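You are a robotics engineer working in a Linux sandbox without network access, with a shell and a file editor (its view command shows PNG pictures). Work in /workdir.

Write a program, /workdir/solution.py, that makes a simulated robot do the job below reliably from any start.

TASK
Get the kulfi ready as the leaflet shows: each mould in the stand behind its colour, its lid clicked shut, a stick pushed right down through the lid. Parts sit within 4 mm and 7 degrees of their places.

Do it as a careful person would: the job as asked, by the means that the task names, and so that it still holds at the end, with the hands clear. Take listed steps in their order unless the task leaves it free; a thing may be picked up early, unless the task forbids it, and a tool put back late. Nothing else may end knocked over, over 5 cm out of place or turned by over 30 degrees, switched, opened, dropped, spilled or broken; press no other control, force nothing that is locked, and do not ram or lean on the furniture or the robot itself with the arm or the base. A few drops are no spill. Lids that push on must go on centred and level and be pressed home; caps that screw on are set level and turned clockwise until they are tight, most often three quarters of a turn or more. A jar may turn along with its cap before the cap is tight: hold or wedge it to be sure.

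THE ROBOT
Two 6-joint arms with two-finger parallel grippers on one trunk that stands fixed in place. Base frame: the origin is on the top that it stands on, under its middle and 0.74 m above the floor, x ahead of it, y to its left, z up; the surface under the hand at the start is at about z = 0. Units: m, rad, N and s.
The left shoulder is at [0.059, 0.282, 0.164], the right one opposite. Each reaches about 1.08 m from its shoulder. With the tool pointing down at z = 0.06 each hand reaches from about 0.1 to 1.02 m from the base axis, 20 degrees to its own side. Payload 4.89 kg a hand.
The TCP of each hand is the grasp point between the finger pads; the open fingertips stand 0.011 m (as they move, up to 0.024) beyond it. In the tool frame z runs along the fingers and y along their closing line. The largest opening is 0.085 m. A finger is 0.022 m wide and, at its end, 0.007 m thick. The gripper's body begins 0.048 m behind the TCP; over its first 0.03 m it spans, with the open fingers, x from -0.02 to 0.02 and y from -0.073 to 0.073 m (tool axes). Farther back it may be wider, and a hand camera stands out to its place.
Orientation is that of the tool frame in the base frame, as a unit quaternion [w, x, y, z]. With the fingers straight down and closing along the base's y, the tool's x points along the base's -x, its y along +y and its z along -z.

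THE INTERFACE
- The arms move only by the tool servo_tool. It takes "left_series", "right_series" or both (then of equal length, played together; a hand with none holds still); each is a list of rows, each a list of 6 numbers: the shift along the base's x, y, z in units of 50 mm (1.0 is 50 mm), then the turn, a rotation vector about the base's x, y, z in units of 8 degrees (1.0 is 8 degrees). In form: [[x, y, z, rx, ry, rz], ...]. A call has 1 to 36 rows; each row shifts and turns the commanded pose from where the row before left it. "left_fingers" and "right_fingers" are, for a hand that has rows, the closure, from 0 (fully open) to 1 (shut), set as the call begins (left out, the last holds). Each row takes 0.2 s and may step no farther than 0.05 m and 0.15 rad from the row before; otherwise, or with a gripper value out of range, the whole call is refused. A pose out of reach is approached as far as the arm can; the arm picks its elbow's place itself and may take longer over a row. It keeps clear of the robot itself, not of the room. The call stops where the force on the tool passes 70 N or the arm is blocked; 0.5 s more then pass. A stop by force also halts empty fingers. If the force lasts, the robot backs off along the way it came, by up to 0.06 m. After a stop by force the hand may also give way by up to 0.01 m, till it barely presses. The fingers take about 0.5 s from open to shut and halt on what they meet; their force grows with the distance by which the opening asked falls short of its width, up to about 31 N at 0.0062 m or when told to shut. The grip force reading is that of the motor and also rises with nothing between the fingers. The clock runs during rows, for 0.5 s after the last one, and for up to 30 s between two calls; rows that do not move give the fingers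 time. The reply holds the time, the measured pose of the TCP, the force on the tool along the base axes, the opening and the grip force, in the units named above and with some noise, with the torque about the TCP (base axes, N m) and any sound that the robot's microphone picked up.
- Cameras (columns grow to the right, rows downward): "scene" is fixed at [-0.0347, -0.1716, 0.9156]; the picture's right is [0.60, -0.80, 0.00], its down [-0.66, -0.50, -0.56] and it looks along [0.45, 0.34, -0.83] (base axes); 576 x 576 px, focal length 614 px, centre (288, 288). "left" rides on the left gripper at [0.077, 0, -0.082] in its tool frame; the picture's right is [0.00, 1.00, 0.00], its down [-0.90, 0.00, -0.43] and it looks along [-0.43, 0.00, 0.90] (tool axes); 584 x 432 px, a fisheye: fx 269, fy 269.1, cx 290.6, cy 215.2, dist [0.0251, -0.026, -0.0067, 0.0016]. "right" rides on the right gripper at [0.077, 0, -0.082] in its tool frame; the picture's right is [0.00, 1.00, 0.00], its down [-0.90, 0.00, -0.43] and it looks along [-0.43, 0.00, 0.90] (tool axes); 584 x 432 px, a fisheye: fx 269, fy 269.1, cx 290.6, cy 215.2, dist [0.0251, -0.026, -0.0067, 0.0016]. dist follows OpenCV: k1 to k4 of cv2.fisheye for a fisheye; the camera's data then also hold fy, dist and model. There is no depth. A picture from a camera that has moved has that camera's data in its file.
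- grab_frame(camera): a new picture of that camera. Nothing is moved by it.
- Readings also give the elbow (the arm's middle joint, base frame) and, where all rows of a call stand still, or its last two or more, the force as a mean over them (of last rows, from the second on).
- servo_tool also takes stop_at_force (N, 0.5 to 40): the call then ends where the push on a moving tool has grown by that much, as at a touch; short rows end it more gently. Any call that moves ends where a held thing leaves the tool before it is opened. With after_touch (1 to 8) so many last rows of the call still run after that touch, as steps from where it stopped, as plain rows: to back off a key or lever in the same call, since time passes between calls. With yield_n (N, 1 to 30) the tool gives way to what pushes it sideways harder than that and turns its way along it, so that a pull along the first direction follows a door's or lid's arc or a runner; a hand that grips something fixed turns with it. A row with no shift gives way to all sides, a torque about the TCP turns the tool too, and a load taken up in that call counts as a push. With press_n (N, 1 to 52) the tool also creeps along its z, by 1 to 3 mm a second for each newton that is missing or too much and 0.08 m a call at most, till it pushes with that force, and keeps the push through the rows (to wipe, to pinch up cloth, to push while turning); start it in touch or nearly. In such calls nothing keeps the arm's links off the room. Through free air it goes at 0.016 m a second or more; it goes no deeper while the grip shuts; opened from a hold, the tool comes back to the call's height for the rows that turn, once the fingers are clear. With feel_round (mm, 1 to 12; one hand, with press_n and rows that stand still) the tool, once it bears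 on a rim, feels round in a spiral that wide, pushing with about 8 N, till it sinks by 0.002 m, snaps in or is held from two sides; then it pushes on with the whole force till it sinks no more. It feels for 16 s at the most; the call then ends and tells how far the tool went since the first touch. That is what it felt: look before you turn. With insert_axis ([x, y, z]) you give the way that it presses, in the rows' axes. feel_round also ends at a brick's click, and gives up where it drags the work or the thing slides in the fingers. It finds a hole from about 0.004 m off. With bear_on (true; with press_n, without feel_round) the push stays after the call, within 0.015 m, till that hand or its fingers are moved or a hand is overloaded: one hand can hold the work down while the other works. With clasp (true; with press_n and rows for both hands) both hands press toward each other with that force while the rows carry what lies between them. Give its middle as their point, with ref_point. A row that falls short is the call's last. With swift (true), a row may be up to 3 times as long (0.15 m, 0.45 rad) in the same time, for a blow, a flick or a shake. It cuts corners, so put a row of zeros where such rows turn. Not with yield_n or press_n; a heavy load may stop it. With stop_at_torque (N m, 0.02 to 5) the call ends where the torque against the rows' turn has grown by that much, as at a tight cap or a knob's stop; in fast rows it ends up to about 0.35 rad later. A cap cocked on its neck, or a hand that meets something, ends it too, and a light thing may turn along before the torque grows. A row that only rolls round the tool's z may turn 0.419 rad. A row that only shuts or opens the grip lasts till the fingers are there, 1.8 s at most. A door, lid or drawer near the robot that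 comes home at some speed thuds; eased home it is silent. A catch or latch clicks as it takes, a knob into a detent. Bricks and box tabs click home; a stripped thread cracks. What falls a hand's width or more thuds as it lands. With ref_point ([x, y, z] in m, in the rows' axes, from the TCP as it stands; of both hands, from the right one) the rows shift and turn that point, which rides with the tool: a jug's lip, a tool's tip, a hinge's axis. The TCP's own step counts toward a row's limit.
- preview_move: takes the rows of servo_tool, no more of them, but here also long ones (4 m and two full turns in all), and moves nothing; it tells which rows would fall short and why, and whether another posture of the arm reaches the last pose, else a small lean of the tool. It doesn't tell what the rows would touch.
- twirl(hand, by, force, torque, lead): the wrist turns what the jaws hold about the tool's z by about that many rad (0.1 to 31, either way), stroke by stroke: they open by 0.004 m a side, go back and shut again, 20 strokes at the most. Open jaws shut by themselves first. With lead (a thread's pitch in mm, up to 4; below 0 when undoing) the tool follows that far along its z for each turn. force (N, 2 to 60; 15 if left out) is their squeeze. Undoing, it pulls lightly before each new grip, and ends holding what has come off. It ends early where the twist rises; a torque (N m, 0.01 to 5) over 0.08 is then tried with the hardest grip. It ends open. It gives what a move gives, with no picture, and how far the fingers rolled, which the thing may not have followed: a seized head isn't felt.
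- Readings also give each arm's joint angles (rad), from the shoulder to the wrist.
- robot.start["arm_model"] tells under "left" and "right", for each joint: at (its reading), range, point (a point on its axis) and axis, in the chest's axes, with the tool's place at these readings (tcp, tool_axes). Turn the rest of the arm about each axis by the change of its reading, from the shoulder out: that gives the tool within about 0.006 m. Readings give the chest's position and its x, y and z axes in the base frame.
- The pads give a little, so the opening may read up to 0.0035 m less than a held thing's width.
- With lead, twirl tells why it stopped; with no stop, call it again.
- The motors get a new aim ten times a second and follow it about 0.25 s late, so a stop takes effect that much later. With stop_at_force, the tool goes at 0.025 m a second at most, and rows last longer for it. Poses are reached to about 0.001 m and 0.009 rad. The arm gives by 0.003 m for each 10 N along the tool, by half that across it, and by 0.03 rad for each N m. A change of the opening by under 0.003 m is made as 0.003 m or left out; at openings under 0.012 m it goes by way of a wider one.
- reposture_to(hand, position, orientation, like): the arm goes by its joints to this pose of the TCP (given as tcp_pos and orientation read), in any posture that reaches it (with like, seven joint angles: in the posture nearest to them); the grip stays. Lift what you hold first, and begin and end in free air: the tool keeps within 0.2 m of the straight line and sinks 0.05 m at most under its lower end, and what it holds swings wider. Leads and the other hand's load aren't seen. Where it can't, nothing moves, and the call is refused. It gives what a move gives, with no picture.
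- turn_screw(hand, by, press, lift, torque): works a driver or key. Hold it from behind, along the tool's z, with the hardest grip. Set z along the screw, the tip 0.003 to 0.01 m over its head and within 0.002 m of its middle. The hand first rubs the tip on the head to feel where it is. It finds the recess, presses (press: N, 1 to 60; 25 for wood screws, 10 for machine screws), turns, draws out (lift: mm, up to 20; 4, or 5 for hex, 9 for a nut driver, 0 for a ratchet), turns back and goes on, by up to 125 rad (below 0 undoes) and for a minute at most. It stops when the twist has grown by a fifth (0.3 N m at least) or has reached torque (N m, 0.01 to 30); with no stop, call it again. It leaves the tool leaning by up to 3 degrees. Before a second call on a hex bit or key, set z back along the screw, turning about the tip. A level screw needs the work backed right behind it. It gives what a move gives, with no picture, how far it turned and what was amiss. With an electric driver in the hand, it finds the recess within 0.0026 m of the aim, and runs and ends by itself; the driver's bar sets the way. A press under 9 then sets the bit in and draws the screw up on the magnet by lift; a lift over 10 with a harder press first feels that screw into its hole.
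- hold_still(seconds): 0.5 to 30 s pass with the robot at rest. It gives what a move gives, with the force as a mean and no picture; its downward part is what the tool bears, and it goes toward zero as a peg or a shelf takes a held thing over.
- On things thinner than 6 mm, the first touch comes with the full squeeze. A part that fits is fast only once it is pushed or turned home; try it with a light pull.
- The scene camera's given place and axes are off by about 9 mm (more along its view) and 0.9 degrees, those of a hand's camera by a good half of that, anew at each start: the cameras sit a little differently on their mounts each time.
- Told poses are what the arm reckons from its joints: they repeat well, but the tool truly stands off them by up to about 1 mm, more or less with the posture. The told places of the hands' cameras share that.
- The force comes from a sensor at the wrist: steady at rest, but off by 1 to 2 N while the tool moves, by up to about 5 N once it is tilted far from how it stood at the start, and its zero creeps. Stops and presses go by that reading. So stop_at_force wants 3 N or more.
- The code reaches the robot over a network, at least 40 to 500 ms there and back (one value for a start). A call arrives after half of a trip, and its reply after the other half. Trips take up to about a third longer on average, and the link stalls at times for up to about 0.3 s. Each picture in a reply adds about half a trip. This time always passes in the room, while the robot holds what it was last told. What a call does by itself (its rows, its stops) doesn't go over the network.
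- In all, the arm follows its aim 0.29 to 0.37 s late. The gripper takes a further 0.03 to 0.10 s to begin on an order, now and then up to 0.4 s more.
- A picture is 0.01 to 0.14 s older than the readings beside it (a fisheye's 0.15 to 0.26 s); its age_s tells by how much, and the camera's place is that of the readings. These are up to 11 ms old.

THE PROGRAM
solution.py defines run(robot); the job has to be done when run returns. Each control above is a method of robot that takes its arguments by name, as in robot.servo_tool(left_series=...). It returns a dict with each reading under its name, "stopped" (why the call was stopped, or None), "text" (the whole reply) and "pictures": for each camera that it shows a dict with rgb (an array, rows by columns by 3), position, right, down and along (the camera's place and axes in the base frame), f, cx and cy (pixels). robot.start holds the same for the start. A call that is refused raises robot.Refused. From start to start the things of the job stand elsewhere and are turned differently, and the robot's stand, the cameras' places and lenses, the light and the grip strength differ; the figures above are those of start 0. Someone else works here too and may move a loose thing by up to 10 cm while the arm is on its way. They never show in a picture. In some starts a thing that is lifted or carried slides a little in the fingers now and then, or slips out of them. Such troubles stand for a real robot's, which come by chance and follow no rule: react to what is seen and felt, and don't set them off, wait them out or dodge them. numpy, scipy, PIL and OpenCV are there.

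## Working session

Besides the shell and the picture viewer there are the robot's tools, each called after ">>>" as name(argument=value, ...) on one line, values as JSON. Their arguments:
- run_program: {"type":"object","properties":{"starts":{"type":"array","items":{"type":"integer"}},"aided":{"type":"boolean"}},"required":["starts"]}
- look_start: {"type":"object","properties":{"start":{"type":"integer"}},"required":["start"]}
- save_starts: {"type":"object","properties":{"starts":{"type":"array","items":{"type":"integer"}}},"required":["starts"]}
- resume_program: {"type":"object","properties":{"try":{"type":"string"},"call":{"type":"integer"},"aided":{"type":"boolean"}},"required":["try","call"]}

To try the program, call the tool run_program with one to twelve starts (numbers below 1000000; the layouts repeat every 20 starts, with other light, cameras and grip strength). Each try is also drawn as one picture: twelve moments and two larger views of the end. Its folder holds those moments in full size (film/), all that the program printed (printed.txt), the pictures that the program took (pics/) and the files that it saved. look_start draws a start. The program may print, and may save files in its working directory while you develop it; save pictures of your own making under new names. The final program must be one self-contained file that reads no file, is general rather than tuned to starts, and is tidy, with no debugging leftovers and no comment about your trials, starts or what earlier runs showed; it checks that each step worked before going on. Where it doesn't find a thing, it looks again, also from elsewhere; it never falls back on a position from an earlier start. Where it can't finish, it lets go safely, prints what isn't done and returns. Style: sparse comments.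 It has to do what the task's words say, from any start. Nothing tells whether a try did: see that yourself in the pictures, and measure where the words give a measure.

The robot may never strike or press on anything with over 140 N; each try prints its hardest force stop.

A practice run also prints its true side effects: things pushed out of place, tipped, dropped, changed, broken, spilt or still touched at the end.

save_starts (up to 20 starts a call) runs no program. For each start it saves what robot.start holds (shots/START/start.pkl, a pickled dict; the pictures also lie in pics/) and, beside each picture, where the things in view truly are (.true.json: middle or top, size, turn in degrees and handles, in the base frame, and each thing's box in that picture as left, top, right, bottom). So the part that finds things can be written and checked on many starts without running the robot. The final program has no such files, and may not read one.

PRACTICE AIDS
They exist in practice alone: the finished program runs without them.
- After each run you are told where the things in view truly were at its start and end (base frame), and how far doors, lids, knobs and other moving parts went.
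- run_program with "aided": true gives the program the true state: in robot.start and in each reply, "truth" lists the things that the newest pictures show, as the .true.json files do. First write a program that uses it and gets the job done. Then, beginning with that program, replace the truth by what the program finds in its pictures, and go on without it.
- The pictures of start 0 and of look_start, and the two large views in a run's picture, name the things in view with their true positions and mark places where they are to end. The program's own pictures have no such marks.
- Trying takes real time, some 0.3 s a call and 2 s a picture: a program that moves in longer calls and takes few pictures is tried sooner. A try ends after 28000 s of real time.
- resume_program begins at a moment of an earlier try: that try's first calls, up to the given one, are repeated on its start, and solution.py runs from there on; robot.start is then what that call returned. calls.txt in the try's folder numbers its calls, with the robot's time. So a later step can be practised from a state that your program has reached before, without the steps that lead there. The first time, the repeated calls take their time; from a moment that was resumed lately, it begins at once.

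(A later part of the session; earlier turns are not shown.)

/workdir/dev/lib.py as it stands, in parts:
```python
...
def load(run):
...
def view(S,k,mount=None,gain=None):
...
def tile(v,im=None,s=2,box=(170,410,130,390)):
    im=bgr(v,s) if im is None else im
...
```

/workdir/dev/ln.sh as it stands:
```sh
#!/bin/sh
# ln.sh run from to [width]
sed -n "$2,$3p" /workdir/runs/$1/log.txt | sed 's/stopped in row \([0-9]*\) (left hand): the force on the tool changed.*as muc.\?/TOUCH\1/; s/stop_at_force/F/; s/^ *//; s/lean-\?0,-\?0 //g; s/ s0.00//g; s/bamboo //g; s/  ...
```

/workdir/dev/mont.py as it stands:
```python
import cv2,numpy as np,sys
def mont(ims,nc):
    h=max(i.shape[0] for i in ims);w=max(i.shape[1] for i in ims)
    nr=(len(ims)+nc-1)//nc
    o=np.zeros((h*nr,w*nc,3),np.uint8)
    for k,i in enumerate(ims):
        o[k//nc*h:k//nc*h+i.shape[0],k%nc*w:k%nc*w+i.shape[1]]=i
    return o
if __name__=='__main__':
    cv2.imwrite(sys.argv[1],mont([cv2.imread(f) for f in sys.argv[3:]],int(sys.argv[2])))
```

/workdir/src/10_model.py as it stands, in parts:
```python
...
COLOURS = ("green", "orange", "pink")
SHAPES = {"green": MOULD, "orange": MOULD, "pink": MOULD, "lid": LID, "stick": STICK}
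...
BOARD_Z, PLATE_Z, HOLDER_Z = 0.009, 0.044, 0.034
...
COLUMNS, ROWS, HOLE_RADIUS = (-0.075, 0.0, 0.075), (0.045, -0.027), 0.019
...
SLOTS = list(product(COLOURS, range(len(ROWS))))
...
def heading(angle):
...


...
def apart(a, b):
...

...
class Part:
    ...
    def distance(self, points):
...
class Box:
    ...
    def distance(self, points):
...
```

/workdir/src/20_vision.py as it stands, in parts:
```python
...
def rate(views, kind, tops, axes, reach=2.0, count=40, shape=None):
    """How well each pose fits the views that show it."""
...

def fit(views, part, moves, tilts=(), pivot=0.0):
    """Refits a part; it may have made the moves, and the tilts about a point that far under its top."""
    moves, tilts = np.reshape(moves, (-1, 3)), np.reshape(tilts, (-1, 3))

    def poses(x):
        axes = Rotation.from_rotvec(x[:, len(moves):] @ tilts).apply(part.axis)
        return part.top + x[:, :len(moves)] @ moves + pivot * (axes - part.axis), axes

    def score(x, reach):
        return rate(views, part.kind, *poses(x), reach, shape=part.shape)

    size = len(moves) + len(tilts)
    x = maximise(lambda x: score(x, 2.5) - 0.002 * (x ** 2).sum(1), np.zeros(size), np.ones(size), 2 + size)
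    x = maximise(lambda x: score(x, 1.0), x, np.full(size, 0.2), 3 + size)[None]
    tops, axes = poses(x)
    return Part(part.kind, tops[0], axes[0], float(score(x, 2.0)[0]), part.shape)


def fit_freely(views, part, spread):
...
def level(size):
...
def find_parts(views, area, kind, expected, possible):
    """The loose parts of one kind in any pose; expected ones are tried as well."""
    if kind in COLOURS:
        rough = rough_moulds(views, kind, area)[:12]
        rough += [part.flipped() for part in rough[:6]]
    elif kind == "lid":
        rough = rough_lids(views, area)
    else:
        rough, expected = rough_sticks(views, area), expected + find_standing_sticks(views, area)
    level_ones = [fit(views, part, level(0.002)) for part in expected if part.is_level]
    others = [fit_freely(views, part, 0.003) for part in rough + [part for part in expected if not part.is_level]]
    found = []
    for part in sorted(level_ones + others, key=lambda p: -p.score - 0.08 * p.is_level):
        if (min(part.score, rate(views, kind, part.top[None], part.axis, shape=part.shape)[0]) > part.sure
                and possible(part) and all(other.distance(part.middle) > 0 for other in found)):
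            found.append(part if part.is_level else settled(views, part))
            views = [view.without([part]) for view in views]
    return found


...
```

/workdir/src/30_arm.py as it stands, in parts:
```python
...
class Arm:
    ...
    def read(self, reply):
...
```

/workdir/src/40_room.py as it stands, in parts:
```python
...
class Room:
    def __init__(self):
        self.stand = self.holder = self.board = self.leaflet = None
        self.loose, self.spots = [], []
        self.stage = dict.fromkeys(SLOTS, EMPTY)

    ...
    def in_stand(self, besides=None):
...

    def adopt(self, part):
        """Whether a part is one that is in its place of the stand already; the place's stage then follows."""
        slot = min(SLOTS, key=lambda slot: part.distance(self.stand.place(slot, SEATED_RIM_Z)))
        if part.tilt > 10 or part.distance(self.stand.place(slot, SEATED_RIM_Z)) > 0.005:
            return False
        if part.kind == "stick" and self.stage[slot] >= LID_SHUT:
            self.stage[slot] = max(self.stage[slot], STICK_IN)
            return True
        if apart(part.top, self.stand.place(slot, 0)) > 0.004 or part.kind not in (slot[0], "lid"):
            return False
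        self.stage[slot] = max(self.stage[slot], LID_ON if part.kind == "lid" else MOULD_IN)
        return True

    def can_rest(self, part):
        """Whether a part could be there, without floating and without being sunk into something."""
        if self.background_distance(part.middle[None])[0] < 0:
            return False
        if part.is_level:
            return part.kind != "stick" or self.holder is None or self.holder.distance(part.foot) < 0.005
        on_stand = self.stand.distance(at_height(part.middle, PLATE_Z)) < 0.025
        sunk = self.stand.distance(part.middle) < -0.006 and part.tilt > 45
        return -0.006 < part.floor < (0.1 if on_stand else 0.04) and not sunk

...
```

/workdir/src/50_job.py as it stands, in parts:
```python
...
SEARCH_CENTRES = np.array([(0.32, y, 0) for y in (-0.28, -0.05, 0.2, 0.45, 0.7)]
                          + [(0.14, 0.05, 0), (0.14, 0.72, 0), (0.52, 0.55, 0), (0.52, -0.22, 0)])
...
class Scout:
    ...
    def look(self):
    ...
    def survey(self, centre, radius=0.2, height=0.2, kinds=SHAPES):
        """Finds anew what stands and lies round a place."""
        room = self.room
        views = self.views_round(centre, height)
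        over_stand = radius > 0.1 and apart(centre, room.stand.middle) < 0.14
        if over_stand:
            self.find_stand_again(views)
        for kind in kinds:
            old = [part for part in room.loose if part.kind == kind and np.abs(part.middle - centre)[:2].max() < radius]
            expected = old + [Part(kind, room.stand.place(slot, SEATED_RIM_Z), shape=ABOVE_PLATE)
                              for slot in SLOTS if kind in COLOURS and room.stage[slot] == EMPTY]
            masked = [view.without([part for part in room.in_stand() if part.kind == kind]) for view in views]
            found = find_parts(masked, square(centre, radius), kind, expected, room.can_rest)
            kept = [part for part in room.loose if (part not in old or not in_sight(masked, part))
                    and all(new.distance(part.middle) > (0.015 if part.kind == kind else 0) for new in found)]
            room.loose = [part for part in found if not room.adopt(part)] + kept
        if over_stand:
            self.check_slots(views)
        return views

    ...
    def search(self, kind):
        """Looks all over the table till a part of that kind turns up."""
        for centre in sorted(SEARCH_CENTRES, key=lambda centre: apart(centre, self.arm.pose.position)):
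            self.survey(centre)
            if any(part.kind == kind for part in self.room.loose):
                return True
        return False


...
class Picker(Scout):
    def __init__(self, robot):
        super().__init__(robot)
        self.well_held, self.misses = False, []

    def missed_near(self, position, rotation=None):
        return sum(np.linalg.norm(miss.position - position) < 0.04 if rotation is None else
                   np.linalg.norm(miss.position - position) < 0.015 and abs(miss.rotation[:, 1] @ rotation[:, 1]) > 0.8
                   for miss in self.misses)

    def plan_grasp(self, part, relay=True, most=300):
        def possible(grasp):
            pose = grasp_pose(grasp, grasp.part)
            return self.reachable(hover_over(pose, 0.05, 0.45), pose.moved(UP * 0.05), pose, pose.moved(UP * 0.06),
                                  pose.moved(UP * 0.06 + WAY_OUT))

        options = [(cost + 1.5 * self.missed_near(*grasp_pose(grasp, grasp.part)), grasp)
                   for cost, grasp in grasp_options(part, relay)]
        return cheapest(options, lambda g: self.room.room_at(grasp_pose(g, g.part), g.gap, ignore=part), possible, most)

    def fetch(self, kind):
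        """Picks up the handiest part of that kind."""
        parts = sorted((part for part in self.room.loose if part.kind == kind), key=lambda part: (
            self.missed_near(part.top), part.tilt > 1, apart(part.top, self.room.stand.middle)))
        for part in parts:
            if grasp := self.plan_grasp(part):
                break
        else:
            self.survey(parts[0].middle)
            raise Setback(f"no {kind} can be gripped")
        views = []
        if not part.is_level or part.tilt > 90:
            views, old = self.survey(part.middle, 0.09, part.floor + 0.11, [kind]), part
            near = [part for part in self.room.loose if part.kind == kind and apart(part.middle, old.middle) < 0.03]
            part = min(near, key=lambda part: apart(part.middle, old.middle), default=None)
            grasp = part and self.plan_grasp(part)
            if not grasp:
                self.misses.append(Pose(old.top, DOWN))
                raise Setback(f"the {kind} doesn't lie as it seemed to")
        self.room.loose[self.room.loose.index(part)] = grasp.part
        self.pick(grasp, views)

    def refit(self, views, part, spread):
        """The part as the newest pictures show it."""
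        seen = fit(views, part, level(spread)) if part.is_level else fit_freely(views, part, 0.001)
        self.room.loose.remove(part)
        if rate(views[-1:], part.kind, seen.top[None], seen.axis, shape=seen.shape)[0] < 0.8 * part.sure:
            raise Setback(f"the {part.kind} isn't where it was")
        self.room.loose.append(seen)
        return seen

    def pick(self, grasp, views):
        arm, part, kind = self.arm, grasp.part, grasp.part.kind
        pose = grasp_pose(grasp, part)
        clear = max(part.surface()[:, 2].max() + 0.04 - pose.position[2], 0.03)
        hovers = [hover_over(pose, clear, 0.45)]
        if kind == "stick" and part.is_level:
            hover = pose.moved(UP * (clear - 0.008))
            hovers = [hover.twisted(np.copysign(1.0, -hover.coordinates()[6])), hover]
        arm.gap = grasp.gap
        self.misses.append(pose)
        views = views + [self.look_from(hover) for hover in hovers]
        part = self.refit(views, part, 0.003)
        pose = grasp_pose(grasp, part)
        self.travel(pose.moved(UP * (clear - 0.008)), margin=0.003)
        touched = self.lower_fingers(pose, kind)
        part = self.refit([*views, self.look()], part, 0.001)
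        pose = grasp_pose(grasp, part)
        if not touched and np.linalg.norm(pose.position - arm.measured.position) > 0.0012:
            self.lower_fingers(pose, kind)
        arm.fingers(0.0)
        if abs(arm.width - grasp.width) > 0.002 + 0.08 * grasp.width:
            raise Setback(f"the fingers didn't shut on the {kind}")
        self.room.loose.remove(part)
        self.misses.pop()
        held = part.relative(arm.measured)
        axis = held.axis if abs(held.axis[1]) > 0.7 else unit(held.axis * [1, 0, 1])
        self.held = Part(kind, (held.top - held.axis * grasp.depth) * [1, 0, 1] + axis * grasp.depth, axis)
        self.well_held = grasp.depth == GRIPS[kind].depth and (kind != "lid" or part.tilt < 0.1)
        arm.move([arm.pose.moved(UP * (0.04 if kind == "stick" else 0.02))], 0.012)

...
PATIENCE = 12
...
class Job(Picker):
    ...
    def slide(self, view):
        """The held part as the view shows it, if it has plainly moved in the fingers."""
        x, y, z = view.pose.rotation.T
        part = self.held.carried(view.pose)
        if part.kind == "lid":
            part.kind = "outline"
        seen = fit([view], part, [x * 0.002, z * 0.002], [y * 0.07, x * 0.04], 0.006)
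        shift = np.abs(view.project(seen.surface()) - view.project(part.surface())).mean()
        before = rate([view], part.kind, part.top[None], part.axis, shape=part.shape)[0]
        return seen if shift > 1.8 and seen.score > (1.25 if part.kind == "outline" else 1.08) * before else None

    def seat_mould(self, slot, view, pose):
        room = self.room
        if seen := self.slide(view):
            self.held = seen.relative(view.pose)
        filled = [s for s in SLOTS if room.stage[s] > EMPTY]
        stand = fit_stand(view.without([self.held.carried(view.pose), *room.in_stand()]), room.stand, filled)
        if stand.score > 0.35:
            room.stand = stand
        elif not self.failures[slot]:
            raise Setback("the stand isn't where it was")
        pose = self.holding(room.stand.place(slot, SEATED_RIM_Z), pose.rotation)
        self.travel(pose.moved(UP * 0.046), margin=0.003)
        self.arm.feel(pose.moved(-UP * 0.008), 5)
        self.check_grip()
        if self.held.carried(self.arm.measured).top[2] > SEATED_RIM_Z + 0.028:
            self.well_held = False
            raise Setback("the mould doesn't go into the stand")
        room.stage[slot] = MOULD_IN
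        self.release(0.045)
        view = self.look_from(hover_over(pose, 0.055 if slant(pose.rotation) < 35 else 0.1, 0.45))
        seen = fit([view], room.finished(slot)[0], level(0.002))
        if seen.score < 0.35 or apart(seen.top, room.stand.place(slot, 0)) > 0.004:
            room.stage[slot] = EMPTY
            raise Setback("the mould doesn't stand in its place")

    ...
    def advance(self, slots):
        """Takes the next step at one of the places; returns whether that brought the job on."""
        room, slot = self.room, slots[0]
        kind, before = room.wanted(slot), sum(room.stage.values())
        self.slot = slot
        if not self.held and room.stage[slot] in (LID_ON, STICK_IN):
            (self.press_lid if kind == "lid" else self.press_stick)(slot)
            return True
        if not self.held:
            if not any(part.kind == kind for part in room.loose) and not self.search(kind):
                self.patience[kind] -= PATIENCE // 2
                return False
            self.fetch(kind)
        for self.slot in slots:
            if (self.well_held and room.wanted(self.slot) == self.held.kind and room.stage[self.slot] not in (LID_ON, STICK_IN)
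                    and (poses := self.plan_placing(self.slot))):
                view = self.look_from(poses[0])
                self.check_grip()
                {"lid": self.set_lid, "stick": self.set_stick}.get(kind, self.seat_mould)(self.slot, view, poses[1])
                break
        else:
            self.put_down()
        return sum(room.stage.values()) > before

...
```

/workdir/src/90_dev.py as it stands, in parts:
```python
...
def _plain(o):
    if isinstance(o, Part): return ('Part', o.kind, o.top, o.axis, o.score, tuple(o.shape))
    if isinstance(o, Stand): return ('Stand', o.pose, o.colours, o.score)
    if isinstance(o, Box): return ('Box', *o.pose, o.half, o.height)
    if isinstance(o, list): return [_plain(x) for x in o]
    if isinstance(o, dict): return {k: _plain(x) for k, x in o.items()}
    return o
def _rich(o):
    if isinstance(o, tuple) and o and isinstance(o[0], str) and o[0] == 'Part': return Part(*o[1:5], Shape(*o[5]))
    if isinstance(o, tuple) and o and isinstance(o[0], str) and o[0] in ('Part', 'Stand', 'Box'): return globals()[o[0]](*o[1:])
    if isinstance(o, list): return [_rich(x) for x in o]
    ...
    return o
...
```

```bash
cd /workdir && dev/ln.sh 015_start3 180 250 230 | grep -v "^#.*rows[0-9]*  ->.*g0 F\[[^ ]*, [^ ]*, [^ ]*\]  $"; grep preview runs/015_start3/log.txt | cut -c1-170 | sed 's/^ *//' | awk '{$1="";$2="";print}' | sed 's/row [0-9, ]* (row [0-9]*://; s/;.*//' | sort | uniq -c
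```

```text
LOOK V22 P[(224.5 238.0 132.4) lean-0,15 tw0]  green mould [0.2, 0.239, 0.045] t0 z[0.008, 0.082] | green mould [0.272, 0.234, 0.045] t0 z[0.008, 0.082]
fit [[V22], green[(199.3 237.8 82.0) L]] -> green[(200.2 237.5 82.0) L s0.68] 
== ADVANCE call 165 ('pink', 0) 111100  [12, 12, 12, 12, 12]
>> fetch [pink] call 165
plan_grasp [pink[(314.5 357.4 83.0) L s0.62]] -> G[P[(314.5 357.4 79.2) tw0] lean0 d4 gap62] 
>> pick [G[P[(314.5 357.4 79.2) tw0] lean0 d4 gap62], []] call 166
LOOK V23 P[(349.3 357.5 123.1) tw0]  pink mould [0.313, 0.359, 0.046] t0 z[0.009, 0.083] | green mould [0.272, 0.234, 0.045] t0 z[0.008, 0.082]
fit [[V23], pink[(314.5 357.4 83.0) L s0.62]] -> pink[(312.9 357.6 83.0) L s0.72] 
#172 t159 rows9 {'F': 5} -> (313.4 357.7 79.0) w62.0 g0 F[0.4, 1.2, -0.9]  
LOOK V24 P[(313.4 357.7 79.0) tw0]  pink mould [0.313, 0.359, 0.046] t0 z[0.009, 0.083] | green mould [0.272, 0.234, 0.045] t0 z[0.008, 0.082]
fit [[V23, V24], pink[(312.9 357.6 83.0) L s0.72]] -> pink[(312.6 358.5 83.0) L s0.68] 
#174 t161 rows2  -> (313.3 357.7 79.3) w42.0 g45 F[-0.3, 1.5, -0.7]  
#175 t162 rows4  -> (312.9 357.6 99.6) w42.0 g44 F[0.0, 0.5, -1.2]  
plan_placing [[pink, 0]] -> [P[(263.2 83.9 138.3) tw0], P[(263.2 83.9 78.3) tw0]] 
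#178 t164 rows17  -> (324.3 300.7 153.5) w0.0 g36 F[0.3, 0.7, -0.1] stopped in row 5 (left hand): the held thing left the tool; the comman 
!!! stopped in row 5 (left hand): the held thing left the tool; the commanded pose is now the measured one
>> back_off [] call 178
#179 t165 rows2  -> (324.4 300.6 153.4) w0.0 g36 F[0.5, 1.4, -0.1]  
>> survey [(323.9 300.7 203.5)] call 181
LOOK V25 P[(324.2 300.5 200.1) tw90]  green mould [0.272, 0.234, 0.045] t0 z[0.008, 0.082] | green mould [0.2, 0.239, 0.045] t0 z[0.008, 0.082]
LOOK V26 P[(324.2 300.4 199.8) tw0]  green mould [0.272, 0.234, 0.045] t0 z[0.008, 0.082] | green mould [0.2, 0.239, 0.045] t0 z[0.008, 0.082]
LOOK V27 P[(324.7 300.3 199.4) tw-90]  green mould [0.272, 0.234, 0.045] t0 z[0.008, 0.082] | green mould [0.2, 0.239, 0.045] t0 z[0.008, 0.082]
find_parts  -> [green[(205.9 237.5 87.3) t40/-25 s0.48]] 3.6s
find_parts  -> [orange[(526.0 479.2 28.0) t93/-20 s0.52], orange[(482.9 489.4 26.3) t78/124 s0.45]] 4.1s
find_parts  -> [pink[(315.5 459.4 34.4) t83/88 s0.71], pink[(202.2 432.5 83.0) L s0.57]] 4.2s
find_parts  -> [] 5.1s
find_parts  -> [stick[(421.9 495.9 56.4) t65/164 s0.52]] 3.2s
survey  -> [V25, V26, V27] 20.3s
== ADVANCE call 190 ('pink', 1) 111100  [12, 12, 11, 12, 12]
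>> fetch [pink] call 190
preview 13 row 10, 11, 12 (row 10: the arm would meet the robot's body; short by 0.01 m and 0.0 rad; another posture of the arm reaches the last pose)
preview 14 row 11, 12, 13 (row 11: the arm would meet the robot's body; short by 0.012 m and 0.0 rad; another posture of the arm reaches the last pose)
preview 14 row 11, 12, 13 (row 11: the arm would meet the robot's body; short by 0.014 m and 0.0 rad; another posture of the arm reaches the last pose)
preview 15 row 12, 13, 14, 15 (row 12: the arm would meet the robot's body; short by 0.022 m and 0.0 rad; another posture of the arm reaches the last pose)
preview 17 row 10, 11, 12, 13, 14, 15, 16, 17 (row 10: the arm would meet the robot's body; short by 0.014 m and 0.209 rad; another posture of the arm reaches th
preview 10 row 6, 7, 8, 9 (row 6: the arm would meet the robot's body; short by 0.022 m and 0.0 rad; another posture of the arm reaches the last pose)
preview 12 row 9, 10, 11 (row 9: the arm would meet the robot's body; short by 0.012 m and 0.0 rad; another posture of the arm reaches the last pose)
preview 13 row 10, 11, 12 (row 10: the arm would meet the robot's body; short by 0.01 m and 0.0 rad; another posture of the arm reaches the last pose)
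preview 14 row 6, 7, 8, 9, 10, 11, 12, 13, 14 (row 6: the arm would meet the robot's body; short by 0.022 m and 0.244 rad; no clear posture reaches the last pose
preview 13 row 5, 6, 7, 8, 9, 10, 11, 12, 13 (row 5: the arm would meet the robot's body; short by 0.027 m and 0.244 rad; no clear posture reaches the last pose 
plan_grasp [pink[(202.2 432.5 83.0) L s0.57]] -> G[P[(202.3 432.5 79.1) lean8,29 tw-15] lean30 d4 gap62] 
>> pick [G[P[(202.3 432.5 79.1) lean8,29 tw-15] lean30 d4 gap62], []] call 201
LOOK V28 P[(213.6 429.8 123.0) lean8,29 tw-15]  pink mould [0.202, 0.434, 0.046] t0 z[0.009, 0.083] | pink mould [0.314, 0.423, 0.028] t84 z[0.0, 0.056]
fit [[V28], pink[(202.2 432.5 83.0) L s0.57]] -> pink[(203.0 432.6 83.0) L s0.70] 
#207 t211 rows9 {'F': 5} -> (203.3 432.3 79.5) w62.0 g0 F[-0.4, 0.5, 0.3]  
LOOK V29 P[(203.3 432.3 79.5) lean8,29 tw-15]  pink mould [0.202, 0.434, 0.046] t0 z[0.009, 0.083] | pink mould [0.314, 0.423, 0.028] t84 z[0.0, 0.056]
fit [[V28, V29], pink[(203.0 432.6 83.0) L s0.70]] -> pink[(203.0 432.6 83.0) L s0.69] 
#209 t213 rows2  -> (203.4 432.4 78.8) w40.8 g44 F[-0.8, 1.3, 0.3]  
#210 t214 rows4  -> (203.3 432.3 99.1) w40.8 g44 F[-0.2, -0.2, -1.4]  
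plan_placing [[pink, 1]] -> [P[(191.0 88.0 137.8) lean8,29 tw-15], P[(191.0 88.0 77.8) lean8,29 tw-15]] 
#213 t219 rows20  -> (190.4 88.3 137.9) w40.8 g45 F[-0.3, 0.8, 0.4]  
LOOK V30 P[(190.4 88.3 137.9) lean8,29 tw-15] held pink[(2.5 0.0 -3.4) t150/-0] pink mould [0.189, 0.089, 0.105] t1 z[0.068, 0.143] | orange mould [0.195, 0.164, 0.045] t0 z[0.008, 0.082]
>> seat_mould [[pink, 1], V30, P[(191.0 88.0 77.8) lean8,29 tw-15]] call 214
slide [V30] -> pink[(188.2 88.9 144.1) t4/-20 s0.75] 
fit_stand [V30, Stand[221.9 161.4 266.7 s0.68]] -> Stand[221.9 161.4 266.5 s0.67] 
#216 t221 rows5  -> (192.8 87.9 122.2) w40.8 g44 F[-0.1, -0.2, 0.0]  
#217 t224 rows12 {'F': 5} -> (192.0 87.9 92.3) w40.8 g45 F[-2.5, 0.1, -1.5] TOUCH8 
LOOK V31 P[(207.1 83.2 131.3) lean7,26 tw-15]  pink mould [0.19, 0.089, 0.045] t0 z[0.008, 0.082] | orange mould [0.195, 0.164, 0.045] t0 z[0.008, 0.082]
     12    the arm would meet the other arm
     64    the arm would meet the robot's body
```

```bash
cd /workdir && cat > dev/t20.py <<'E'
from lib import *
S=load('015_start1'); S3=load('015_start3')
ims=[tile(view(S,k),s=1,box=(0,584,0,432)) for k in (80,81,86)]+[tile(view(S3,k),s=1,box=(0,584,0,432)) for k in (25,26,27)]
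cv2.imwrite('dev/m1.png',mont(ims,3))
E
python3 dev/t20.py && echo ok
```

```text
ok
```

View /workdir/dev/m1.png

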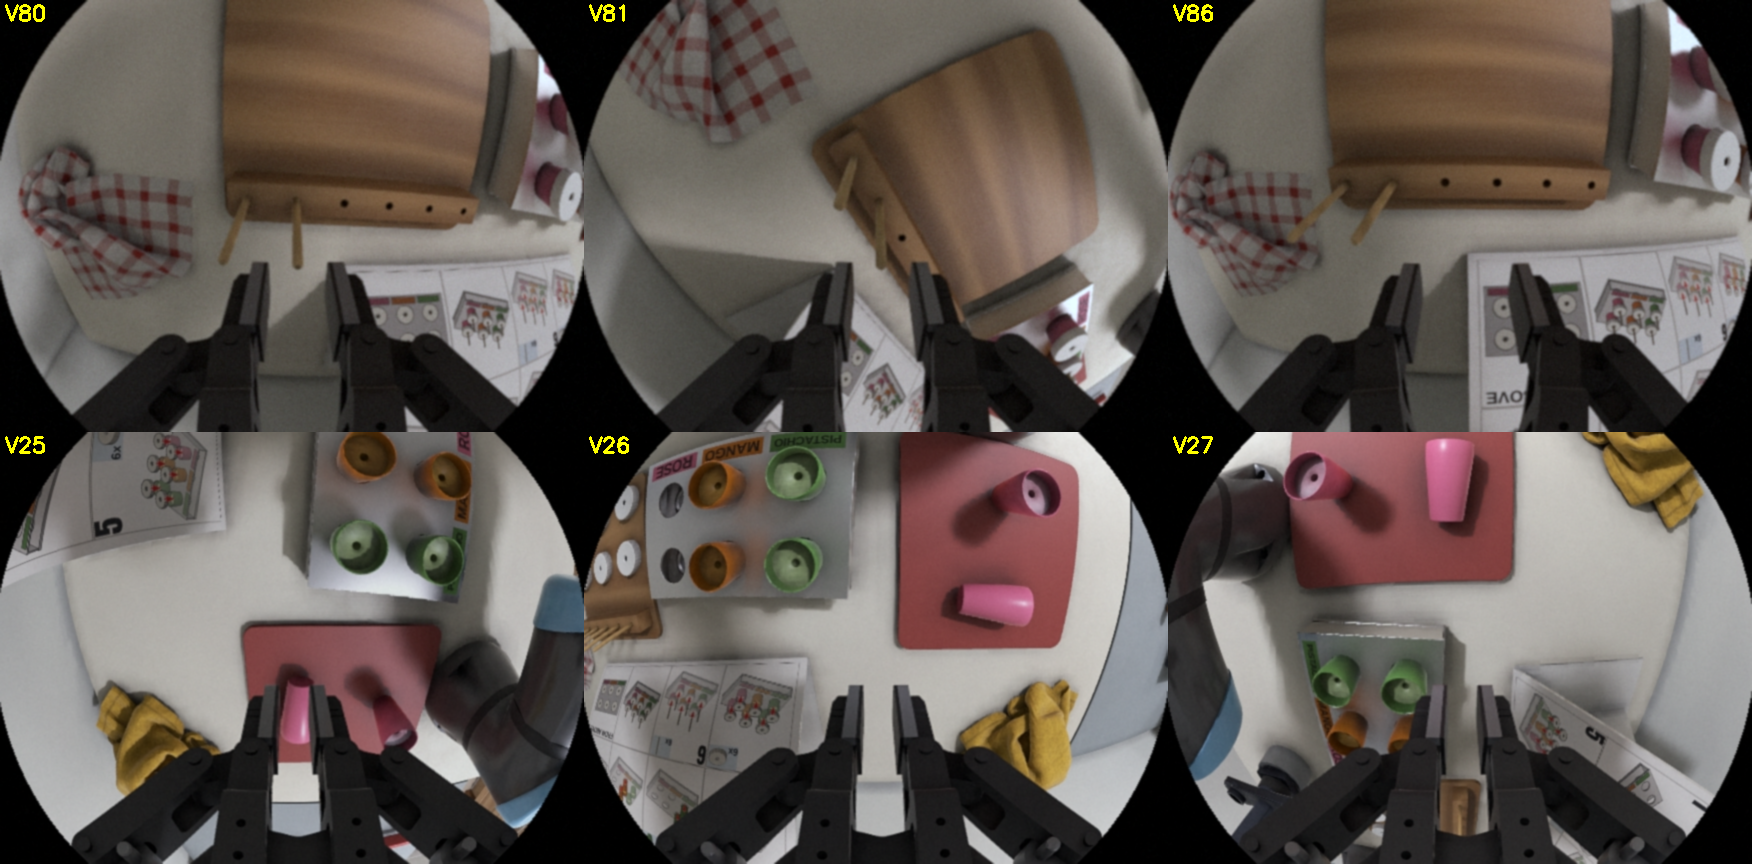

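```bash
cd /workdir && python3 - <<'E'
def rep(a,b,cnt=1):
    global s
    assert s.count(a)>=1, a
    s=s.replace(a,b,cnt)
p='src/50_job.py'; s=open(p).read()
rep('''        for kind in kinds:
            old = [part''','''        for kind in kinds:
            count = room.missing(kind) - (self.held is not None and self.held.kind == kind)
            if count <= 0:
                continue
            old = [part''')
rep('''            room.loose = [part for part in found if not room.adopt(part)] + kept
''','''            room.loose = [part for part in found if not room.adopt(part)] + kept
        room.drop_surplus(self.held)
''')
rep('''        """Looks all over the table till a part of that kind turns up."""
        for centre in sorted(SEARCH_CENTRES, key=lambda centre: apart(centre, self.arm.pose.position)):
            self.survey(centre)
            if any(part.kind == kind for part in self.room.loose):
                return True
        return False
''','''        """Looks all over the table till a part of that kind turns up that hasn't been tried in vain."""
        room, missing = self.room, self.room.missing(kind)
        for centre in sorted(SEARCH_CENTRES, key=lambda centre: apart(centre, self.arm.pose.position)):
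            self.survey(centre)
            if room.missing(kind) < missing or any(not room.missed_near(part.top) for part in room.of_kind(kind)):
                return
''')
rep('''        self.well_held, self.misses = False, []

    def missed_near(self, position, rotation=None):
        return sum(np.linalg.norm(miss.position - position) < 0.04 if rotation is None else
                   np.linalg.norm(miss.position - position) < 0.015 and abs(miss.rotation[:, 1] @ rotation[:, 1]) > 0.8
                   for miss in self.misses)
''','''        self.well_held = False
''')
s=s.replace('self.missed_near','self.room.missed_near').replace('self.misses','self.room.misses')
rep('''        parts = sorted((part for part in self.room.loose if part.kind == kind), key=lambda part: (
''','''        parts = sorted(self.room.of_kind(kind), key=lambda part: (
''')
rep("near = [part for part in self.room.loose if part.kind == kind and apart(part.middle, old.middle) < 0.03]",
    "near = [part for part in self.room.of_kind(kind) if apart(part.middle, old.middle) < 0.03]")
rep("old = [part for part in room.loose if part.kind == kind and np.abs","old = [part for part in room.of_kind(kind) if np.abs")
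rep('''    def refit(self, views, part, spread):
        """The part as the newest pictures show it."""
        seen = fit(views, part, level(spread)) if part.is_level else fit_freely(views, part, 0.001)
        self.room.loose.remove(part)
        if rate(views[-1:], part.kind, seen.top[None], seen.axis, shape=seen.shape)[0] < 0.8 * part.sure:
''','''    def refit(self, views, part, spread, fresh):
        """The part as the pictures show it; one of the last so many has to show it clearly."""
        seen = fit(views, part, level(spread)) if part.is_level else fit_freely(views, part, 0.001)
        self.room.loose.remove(part)
        if max(seen_in([view], seen) for view in views[-fresh:]) < 0.8 * part.sure:
''')
rep("part = self.refit(views, part, 0.003)","part = self.refit(views, part, 0.003, len(hovers))")
rep("part = self.refit([*views, self.look()], part, 0.001)","part = self.refit([*views, self.look()], part, 0.001, 2 * len(hovers) - 1)")
rep("before = rate([view], part.kind, part.top[None], part.axis, shape=part.shape)[0]\n        return seen if shift > 1.8 and seen.score > (1.25 if part.kind == \"outline\" else 1.08) * before else None",
    "gain = 1.25 if part.kind == \"outline\" else 1.08\n        return seen if shift > 1.8 and seen.score > gain * seen_in([view], part) else None")
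rep('''            if not any(part.kind == kind for part in room.loose) and not self.search(kind):
                self.patience[kind] -= PATIENCE // 2
                return False
''','''            if not room.of_kind(kind) or self.patience[kind] == PATIENCE // 2:
                self.search(kind)
            if not room.of_kind(kind):
                self.patience[kind] -= PATIENCE // 2
                return sum(room.stage.values()) > before
''')
open(p,'w').write(s)

p='src/20_vision.py'; s=open(p).read()
rep('''def fit(views, part, moves''','''def seen_in(views, part):
    return rate(views, part.kind, part.top[None], part.axis, shape=part.shape)[0]


def fit(views, part, moves''')
rep("min(part.score, rate(views, kind, part.top[None], part.axis, shape=part.shape)[0])","min(part.score, seen_in(views, part))")
open(p,'w').write(s)

p='src/40_room.py'; s=open(p).read()
rep("        self.loose, self.spots = [], []\n","        self.loose, self.spots, self.misses = [], [], []\n")
rep('''    def adopt(self, part):''','''    def of_kind(self, kind):
        return [part for part in self.loose if part.kind == kind]

    def missing(self, kind):
        return len(ROWS if kind in COLOURS else SLOTS) - sum(part.kind == kind for part in self.in_stand())

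    def missed_near(self, position, rotation=None):
        """How many grasps have failed about there; with a rotation, only like ones count."""
        return sum(np.linalg.norm(miss.position - position) < 0.04 if rotation is None else
                   np.linalg.norm(miss.position - position) < 0.015 and abs(miss.rotation[:, 1] @ rotation[:, 1]) > 0.8
                   for miss in self.misses)

    def drop_surplus(self, held):
        """Forgets the least likely parts where more have been seen than there can be."""
        ranked = sorted(self.loose, key=lambda part: 0.08 * (self.missed_near(part.top) - part.is_level) - part.score)
        self.loose = [part for kind in SHAPES for part in [part for part in ranked if part.kind == kind]
                      [:max(self.missing(kind) - (held is not None and held.kind == kind), 0)]]

    def adopt(self, part):''')
rep('''        on_stand = self.stand.distance''','''        if self.holder and abs(part.axis @ heading(self.holder.pose[2] + np.pi / 2)) > 0.98 and part.kind == "stick":
            if self.holder.distance(part.middle) < 0.015 and part.floor > HOLDER_Z - 0.01:
                return False
        on_stand = self.stand.distance''')
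open(p,'w').write(s)
p='src/90_dev.py'; s=open(p).read()
rep("    if isinstance(o, list): return [_plain(x) for x in o]","    if isinstance(o, Pose): return ('Pose', *o)\n    if isinstance(o, list): return [_plain(x) for x in o]")
rep("('Part', 'Stand', 'Box')","('Part', 'Stand', 'Box', 'Pose')")
open(p,'w').write(s)
E
./build.sh; grep -n "survey(" src/50_job.py
```

```text
1814 solution.py
124:    def survey(self, centre, radius=0.2, height=0.2, kinds=SHAPES):
174:            self.survey(centre)
204:            self.survey(parts[0].middle)
208:            views, old = self.survey(part.middle, 0.09, part.floor + 0.11, [kind]), part
554:                    self.survey(self.arm.pose.position)
556:                    self.survey(self.room.stand.middle, height=0.24, kinds=())
```

>>> run_program(starts=[7,10,21,23,32,34], aided=true)

```text
start 7: the program ran to its end; ended at 745 s after 501 calls; force stops 0; side effects: none; picture: runs/016_start7/film.png
truly, at the start (base frame, m): kulfi stand middle [0.358, 0.094, 0.022], turned 5.0 degrees; green mould middle [0.395, 0.37, 0.046], turned -85.0 degrees; bamboo stick middle [0.427, -0.071, 0.064], turned -90.0 degrees; green mould middle [0.278, 0.435, 0.046], turned -85.0 degrees; bamboo stick middle [0.427, -0.107, 0.064], turned -90.0 degrees; orange mould middle [0.293, 0.284, 0.046], turned -85.0 degrees; bamboo stick middle [0.427, -0.143, 0.064], turned -90.0 degrees; orange mould middle [0.385, 0.458, 0.046], turned -130.0 degrees; bamboo stick middle [0.427, -0.179, 0.064], turned -90.0 degrees; pink mould middle [0.285, 0.36, 0.046], turned -85.0 degrees; bamboo stick middle [0.427, -0.215, 0.064], turned -90.0 degrees; pink mould middle [0.402, 0.294, 0.046], turned -85.0 degrees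; bamboo stick middle [0.427, -0.251, 0.064], turned -90.0 degrees; mould lid middle [0.259, -0.081, 0.016], turned 90.0 degrees; mould lid middle [0.259, -0.161, 0.016], turned 90.0 degrees; mould lid middle [0.259, -0.241, 0.016], turned 90.0 degrees
truly, at the end (base frame, m): kulfi stand middle [0.358, 0.094, 0.022], turned 5.0 degrees; green mould middle [0.281, 0.131, 0.045], turned -86.0 degrees; bamboo stick middle [0.354, 0.137, 0.083], turned -169.0 degrees; green mould middle [0.286, 0.06, 0.045], turned -84.0 degrees; bamboo stick middle [0.362, 0.066, 0.083], turned -150.0 degrees; orange mould middle [0.354, 0.137, 0.045], turned -83.0 degrees; bamboo stick middle [0.281, 0.13, 0.083], turned -150.0 degrees; orange mould middle [0.362, 0.066, 0.045], turned -130.0 degrees; bamboo stick middle [0.286, 0.059, 0.083], turned -149.0 degrees; pink mould middle [0.436, 0.072, 0.045], turned -78.0 degrees; bamboo stick middle [0.431, 0.143, 0.083], turned 178.0 degrees; pink mould middle [0.43, 0.143, 0.045], turned -84.0 degrees; bamboo stick middle [0.437, 0.072, 0.083], turned -90.0 degrees; mould lid middle [0.362, 0.066, 0.079], turned 61.0 degrees; mould lid middle [0.286, 0.06, 0.079], turned 60.0 degrees; mould lid middle [0.436, 0.072, 0.079], turned 60.0 degrees
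all six are ready

start 10: the program ran to its end; ended at 640 s after 492 calls; force stops 0; side effects: none; picture: runs/016_start10/film.png
truly, at the start (base frame, m): kulfi stand middle [0.323, 0.199, 0.022], turned -82.0 degrees; green mould middle [0.388, 0.463, 0.046], turned -94.0 degrees; bamboo stick middle [0.427, 0.029, 0.064], turned -90.0 degrees; green mould middle [0.284, 0.548, 0.046], turned -94.0 degrees; bamboo stick middle [0.427, -0.007, 0.064], turned -90.0 degrees; orange mould middle [0.272, 0.396, 0.046], turned -94.0 degrees; bamboo stick middle [0.427, -0.043, 0.064], turned -90.0 degrees; orange mould middle [0.394, 0.539, 0.046], turned -94.0 degrees; bamboo stick middle [0.427, -0.079, 0.064], turned -90.0 degrees; pink mould middle [0.278, 0.472, 0.046], turned -94.0 degrees; bamboo stick middle [0.427, -0.115, 0.064], turned -90.0 degrees; pink mould middle [0.382, 0.388, 0.046], turned -94.0 degrees; bamboo stick middle [0.427, -0.151, 0.064], turned -90.0 degrees; mould lid middle [0.259, 0.019, 0.016], turned 90.0 degrees; mould lid middle [0.259, -0.061, 0.016], turned 90.0 degrees; mould lid middle [0.259, -0.141, 0.016], turned 90.0 degrees
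truly, at the end (base frame, m): kulfi stand middle [0.323, 0.199, 0.022], turned -82.0 degrees; green mould middle [0.357, 0.281, 0.045], turned -94.0 degrees; bamboo stick middle [0.366, 0.206, 0.083], turned -150.0 degrees; green mould middle [0.285, 0.271, 0.045], turned -95.0 degrees; bamboo stick middle [0.295, 0.197, 0.083], turned -150.0 degrees; orange mould middle [0.366, 0.206, 0.045], turned -95.0 degrees; bamboo stick middle [0.357, 0.281, 0.083], turned -135.0 degrees; orange mould middle [0.295, 0.196, 0.045], turned -94.0 degrees; bamboo stick middle [0.286, 0.272, 0.083], turned -150.0 degrees; pink mould middle [0.306, 0.122, 0.045], turned -95.0 degrees; bamboo stick middle [0.377, 0.132, 0.083], turned -150.0 degrees; pink mould middle [0.377, 0.132, 0.045], turned -95.0 degrees; bamboo stick middle [0.306, 0.122, 0.083], turned -90.0 degrees; mould lid middle [0.295, 0.196, 0.079], turned 60.0 degrees; mould lid middle [0.285, 0.271, 0.079], turned 75.0 degrees; mould lid middle [0.306, 0.122, 0.079], turned 76.0 degrees
all six are ready

start 21: the program ran to its end; ended at 739 s after 537 calls; force stops 0; side effects: none; picture: runs/016_start21/film.png
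truly, at the start (base frame, m): kulfi stand middle [0.345, 0.206, 0.022], turned -92.0 degrees; green mould middle [0.399, 0.485, 0.046], turned -82.0 degrees; bamboo stick middle [0.427, 0.029, 0.064], turned -90.0 degrees; green mould middle [0.279, 0.543, 0.046], turned -82.0 degrees; bamboo stick middle [0.427, -0.007, 0.064], turned -90.0 degrees; orange mould middle [0.302, 0.393, 0.046], turned -82.0 degrees; bamboo stick middle [0.427, -0.043, 0.064], turned -90.0 degrees; orange mould middle [0.388, 0.56, 0.046], turned -82.0 degrees; bamboo stick middle [0.427, -0.079, 0.064], turned -90.0 degrees; pink mould middle [0.29, 0.468, 0.046], turned -82.0 degrees; bamboo stick middle [0.427, -0.115, 0.064], turned -90.0 degrees; pink mould middle [0.41, 0.409, 0.046], turned -82.0 degrees; bamboo stick middle [0.427, -0.151, 0.064], turned -90.0 degrees; mould lid middle [0.259, 0.019, 0.016], turned 90.0 degrees; mould lid middle [0.259, -0.061, 0.016], turned 90.0 degrees; mould lid middle [0.259, -0.141, 0.016], turned 90.0 degrees
truly, at the end (base frame, m): kulfi stand middle [0.345, 0.206, 0.022], turned -92.0 degrees; green mould middle [0.391, 0.278, 0.045], turned -75.0 degrees; bamboo stick middle [0.389, 0.203, 0.083], turned -150.0 degrees; green mould middle [0.319, 0.281, 0.045], turned -82.0 degrees; bamboo stick middle [0.318, 0.205, 0.083], turned -149.0 degrees; orange mould middle [0.389, 0.203, 0.045], turned -82.0 degrees; bamboo stick middle [0.392, 0.278, 0.083], turned -120.0 degrees; orange mould middle [0.318, 0.206, 0.045], turned 99.0 degrees; bamboo stick middle [0.319, 0.281, 0.083], turned -45.0 degrees; pink mould middle [0.315, 0.132, 0.045], turned -81.0 degrees; bamboo stick middle [0.385, 0.128, 0.083], turned -117.0 degrees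; pink mould middle [0.386, 0.128, 0.045], turned -78.0 degrees; bamboo stick middle [0.315, 0.131, 0.083], turned -90.0 degrees; mould lid middle [0.318, 0.206, 0.079], turned 90.0 degrees; mould lid middle [0.319, 0.281, 0.079], turned 90.0 degrees; mould lid middle [0.315, 0.132, 0.079], turned 90.0 degrees
setback: stopped in row 11 (left hand): the held thing left the tool; the commanded pose is now the measured one
all six are ready

start 23: the program ran to its end; ended at 738 s after 614 calls; force stops 0; side effects: none; picture: runs/016_start23/film.png
truly, at the start (base frame, m): kulfi stand middle [0.223, 0.162, 0.022], turned -93.0 degrees; green mould middle [0.312, 0.435, 0.046], turned -89.0 degrees; bamboo stick middle [0.327, -0.021, 0.064], turned -90.0 degrees; green mould middle [0.201, 0.51, 0.046], turned -89.0 degrees; bamboo stick middle [0.327, -0.057, 0.064], turned -90.0 degrees; orange mould middle [0.203, 0.358, 0.046], turned -89.0 degrees; bamboo stick middle [0.327, -0.093, 0.064], turned -90.0 degrees; orange mould middle [0.311, 0.511, 0.046], turned -89.0 degrees; bamboo stick middle [0.327, -0.129, 0.064], turned -90.0 degrees; pink mould middle [0.202, 0.434, 0.046], turned -89.0 degrees; bamboo stick middle [0.327, -0.165, 0.064], turned -90.0 degrees; pink mould middle [0.313, 0.359, 0.046], turned -89.0 degrees; bamboo stick middle [0.327, -0.201, 0.064], turned -90.0 degrees; mould lid middle [0.159, -0.031, 0.016], turned 90.0 degrees; mould lid middle [0.159, -0.111, 0.016], turned 90.0 degrees; mould lid middle [0.159, -0.191, 0.016], turned 90.0 degrees
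truly, at the end (base frame, m): kulfi stand middle [0.223, 0.162, 0.022], turned -93.0 degrees; green mould middle [0.271, 0.235, 0.045], turned -83.0 degrees; bamboo stick middle [0.267, 0.16, 0.083], turned -150.0 degrees; green mould middle [0.2, 0.239, 0.045], turned -88.0 degrees; bamboo stick middle [0.195, 0.164, 0.083], turned -135.0 degrees; orange mould middle [0.267, 0.16, 0.045], turned -87.0 degrees; bamboo stick middle [0.271, 0.235, 0.083], turned 179.0 degrees; orange mould middle [0.195, 0.165, 0.045], turned -82.0 degrees; bamboo stick middle [0.199, 0.239, 0.083], turned -171.0 degrees; pink mould middle [0.192, 0.089, 0.045], turned -107.0 degrees; bamboo stick middle [0.262, 0.085, 0.083], turned -150.0 degrees; pink mould middle [0.263, 0.086, 0.045], turned -18.0 degrees; bamboo stick middle [0.192, 0.089, 0.083], turned -90.0 degrees; mould lid middle [0.195, 0.165, 0.079], turned 90.0 degrees; mould lid middle [0.2, 0.239, 0.079], turned 90.0 degrees; mould lid middle [0.192, 0.089, 0.079], turned 30.0 degrees
setback: stopped in row 7 (left hand): the held thing left the tool; the commanded pose is now the measured one
all six are ready

start 32: the program ran to its end; ended at 651 s after 531 calls; force stops 0; side effects: none; picture: runs/016_start32/film.png
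truly, at the start (base frame, m): kulfi stand middle [0.257, 0.201, 0.022], turned -92.0 degrees; green mould middle [0.346, 0.468, 0.046], turned -83.0 degrees; bamboo stick middle [0.377, 0.029, 0.064], turned -90.0 degrees; green mould middle [0.228, 0.53, 0.046], turned -83.0 degrees; bamboo stick middle [0.377, -0.007, 0.064], turned -90.0 degrees; orange mould middle [0.246, 0.379, 0.046], turned -83.0 degrees; bamboo stick middle [0.377, -0.043, 0.064], turned -90.0 degrees; orange mould middle [0.337, 0.543, 0.046], turned -83.0 degrees; bamboo stick middle [0.377, -0.079, 0.064], turned -90.0 degrees; pink mould middle [0.237, 0.455, 0.046], turned -83.0 degrees; bamboo stick middle [0.377, -0.115, 0.064], turned -90.0 degrees; pink mould middle [0.355, 0.392, 0.046], turned -83.0 degrees; bamboo stick middle [0.377, -0.151, 0.064], turned -90.0 degrees; mould lid middle [0.209, 0.019, 0.016], turned 90.0 degrees; mould lid middle [0.209, -0.061, 0.016], turned 90.0 degrees; mould lid middle [0.209, -0.141, 0.016], turned 90.0 degrees
truly, at the end (base frame, m): kulfi stand middle [0.257, 0.201, 0.022], turned -92.0 degrees; green mould middle [0.305, 0.274, 0.045], turned -83.0 degrees; bamboo stick middle [0.301, 0.199, 0.083], turned -30.0 degrees; green mould middle [0.233, 0.276, 0.045], turned -83.0 degrees; bamboo stick middle [0.23, 0.201, 0.083], turned -115.0 degrees; orange mould middle [0.301, 0.199, 0.045], turned -83.0 degrees; bamboo stick middle [0.306, 0.274, 0.083], turned -150.0 degrees; orange mould middle [0.23, 0.202, 0.045], turned -83.0 degrees; bamboo stick middle [0.233, 0.276, 0.083], turned -130.0 degrees; pink mould middle [0.227, 0.127, 0.045], turned -83.0 degrees; bamboo stick middle [0.298, 0.124, 0.083], turned -45.0 degrees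; pink mould middle [0.298, 0.125, 0.045], turned -83.0 degrees; bamboo stick middle [0.227, 0.126, 0.083], turned -90.0 degrees; mould lid middle [0.23, 0.202, 0.079], turned 90.0 degrees; mould lid middle [0.233, 0.276, 0.079], turned 90.0 degrees; mould lid middle [0.227, 0.127, 0.079], turned 90.0 degrees
all six are ready

start 34: the program ran to its end; ended at 777 s after 693 calls; force stops 0; side effects: none; picture: runs/016_start34/film.png
truly, at the start (base frame, m): kulfi stand middle [0.337, 0.196, 0.022], turned -95.0 degrees; green mould middle [0.398, 0.456, 0.046], turned -95.0 degrees; bamboo stick middle [0.427, 0.029, 0.064], turned -90.0 degrees; green mould middle [0.295, 0.54, 0.046], turned -95.0 degrees; bamboo stick middle [0.427, -0.007, 0.064], turned -90.0 degrees; orange mould middle [0.283, 0.389, 0.046], turned -95.0 degrees; bamboo stick middle [0.427, -0.043, 0.064], turned -90.0 degrees; orange mould middle [0.404, 0.532, 0.046], turned -95.0 degrees; bamboo stick middle [0.427, -0.079, 0.064], turned -90.0 degrees; pink mould middle [0.289, 0.465, 0.046], turned -95.0 degrees; bamboo stick middle [0.427, -0.115, 0.064], turned -90.0 degrees; pink mould middle [0.381, 0.375, 0.046], turned 113.0 degrees; bamboo stick middle [0.427, -0.151, 0.064], turned -90.0 degrees; mould lid middle [0.259, 0.019, 0.016], turned 90.0 degrees; mould lid middle [0.259, -0.061, 0.016], turned 90.0 degrees; mould lid middle [0.259, -0.141, 0.016], turned 90.0 degrees
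truly, at the end (base frame, m): kulfi stand middle [0.337, 0.196, 0.022], turned -95.0 degrees; green mould middle [0.388, 0.267, 0.045], turned -93.0 degrees; bamboo stick middle [0.382, 0.192, 0.083], turned -150.0 degrees; green mould middle [0.316, 0.274, 0.045], turned -105.0 degrees; bamboo stick middle [0.309, 0.199, 0.083], turned -150.0 degrees; orange mould middle [0.382, 0.192, 0.045], turned -95.0 degrees; bamboo stick middle [0.389, 0.267, 0.083], turned -150.0 degrees; orange mould middle [0.309, 0.199, 0.045], turned -93.0 degrees; bamboo stick middle [0.316, 0.274, 0.083], turned -150.0 degrees; pink mould middle [0.303, 0.123, 0.045], turned 21.0 degrees; bamboo stick middle [0.374, 0.118, 0.083], turned -150.0 degrees; pink mould middle [0.374, 0.118, 0.045], turned 113.0 degrees; bamboo stick middle [0.303, 0.123, 0.083], turned -90.0 degrees; mould lid middle [0.309, 0.199, 0.079], turned 60.0 degrees; mould lid middle [0.316, 0.274, 0.079], turned 105.0 degrees; mould lid middle [0.303, 0.123, 0.079], turned 120.0 degrees
setback: the mould doesn't go into the stand
all six are ready
```

```bash
cd /workdir && cp -r src dev/src_v3; dev/ln.sh 015_start1 258 283 230; grep -il "lid.*went\|moving part" runs/015_start1/* 2>/dev/null; ls runs/015_start1; cat runs/015_start1/printed.txt | head
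```

```text
plan_placing [[orange, 1]] -> [P[(371.1 207.3 130.4) tw0], P[(317.0 207.3 95.4) tw0]] 
#216 t352 rows14  -> (371.2 207.4 130.2) w47.9 g45 F[0.1, 0.0, 0.2]  
LOOK V43 P[(371.2 207.4 130.2) tw-0] held lid[(0.1 0.0 10.4) t180/180] mould lid [0.371, 0.207, 0.113] t0 z[0.107, 0.12] | orange mould [0.388, 0.204, 0.045] t0 z[0.008, 0.082]
>> set_lid [[orange, 1], V43, P[(317.0 207.3 95.4) tw0]] call 217
slide [V43] -> None 
fit [[V43], orange[(316.9 207.3 82.0) L]] -> orange[(317.2 207.1 82.0) L s0.75] 
rim_middle [V43, (317.2 207.1 82.0)] -> (317.0 207.6 82.0) 
#219 t355 rows6  -> (317.1 207.2 110.6) w47.9 g44 F[-0.4, 0.3, -0.1]  
#220 t358 rows10 {'F': 3} -> (317.5 207.3 100.7) w47.9 g44 F[0.1, 0.2, 0.3]  
#221 t359 rows4 {'F': 6} -> (317.9 206.9 96.9) w47.9 g44 F[0.2, 0.2, 1.5] TOUCH3 
#222 t361 rows4  -> (318.5 207.3 96.5) w47.9 g44 F[-1.6, 0.8, 24.2]  
#223 t362 rows1  -> (317.3 207.7 96.8) w47.9 g44 F[0.6, -0.2, 1.8]  
#224 t364 rows2  -> (317.0 207.8 96.5) w62.0 g0 F[0.2, 0.1, 0.1]  snap
#225 t366 rows4  -> (316.7 207.6 131.6) w62.0 g0 F[0.2, -0.2, -0.1]  
== ADVANCE call 225 ('orange', 1) 113211  [12, 12, 12, 12, 12]
>> press_lid [[orange, 1]] call 225
#228 t368 rows5  -> (316.9 207.8 128.8) w0.0 g33 F[-0.1, -0.1, 0.2]  
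#229 t370 rows7 {'F': 5} -> (317.1 207.7 110.3) w0.0 g35 F[-0.2, -0.2, 1.7] TOUCH7 
#230 t372 rows5  -> (318.0 207.2 110.0) w0.0 g35 F[-4.5, 1.3, 30.8]  
#231 t373 rows1  -> (316.7 207.8 110.5) w0.0 g35 F[0.7, -0.5, 2.0]  
#232 t375 rows6  -> (317.9 207.3 109.9) w0.0 g35 F[-5.6, 1.5, 38.7]  
#233 t376 rows1  -> (316.7 207.4 110.5) w0.0 g35 F[0.6, 0.1, 2.6]  
#234 t379 rows8  -> (318.1 207.0 109.8) w0.0 g34 F[-8.3, 2.7, 52.3]  
#235 t380 rows1  -> (316.9 207.6 110.4) w0.0 g35 F[0.4, -0.2, 2.6]  
#236 t382 rows3  -> (317.3 207.4 128.8) w0.0 g34 F[0.2, 0.3, 0.0]  
== ADVANCE call 236 ('green', 0) 113311  [12, 12, 12, 12, 12]
calls.txt
film
film.png
log.txt
pics
printed.txt
shots.pkl
solution.py
states.pkl
setback: the orange isn't where it was
setback: the stick isn't where it was
setback: the stick doesn't lie as it seemed to
setback: stopped in row 6 (left hand): the held thing left the tool; the commanded pose is now the measured one
all six are ready
```

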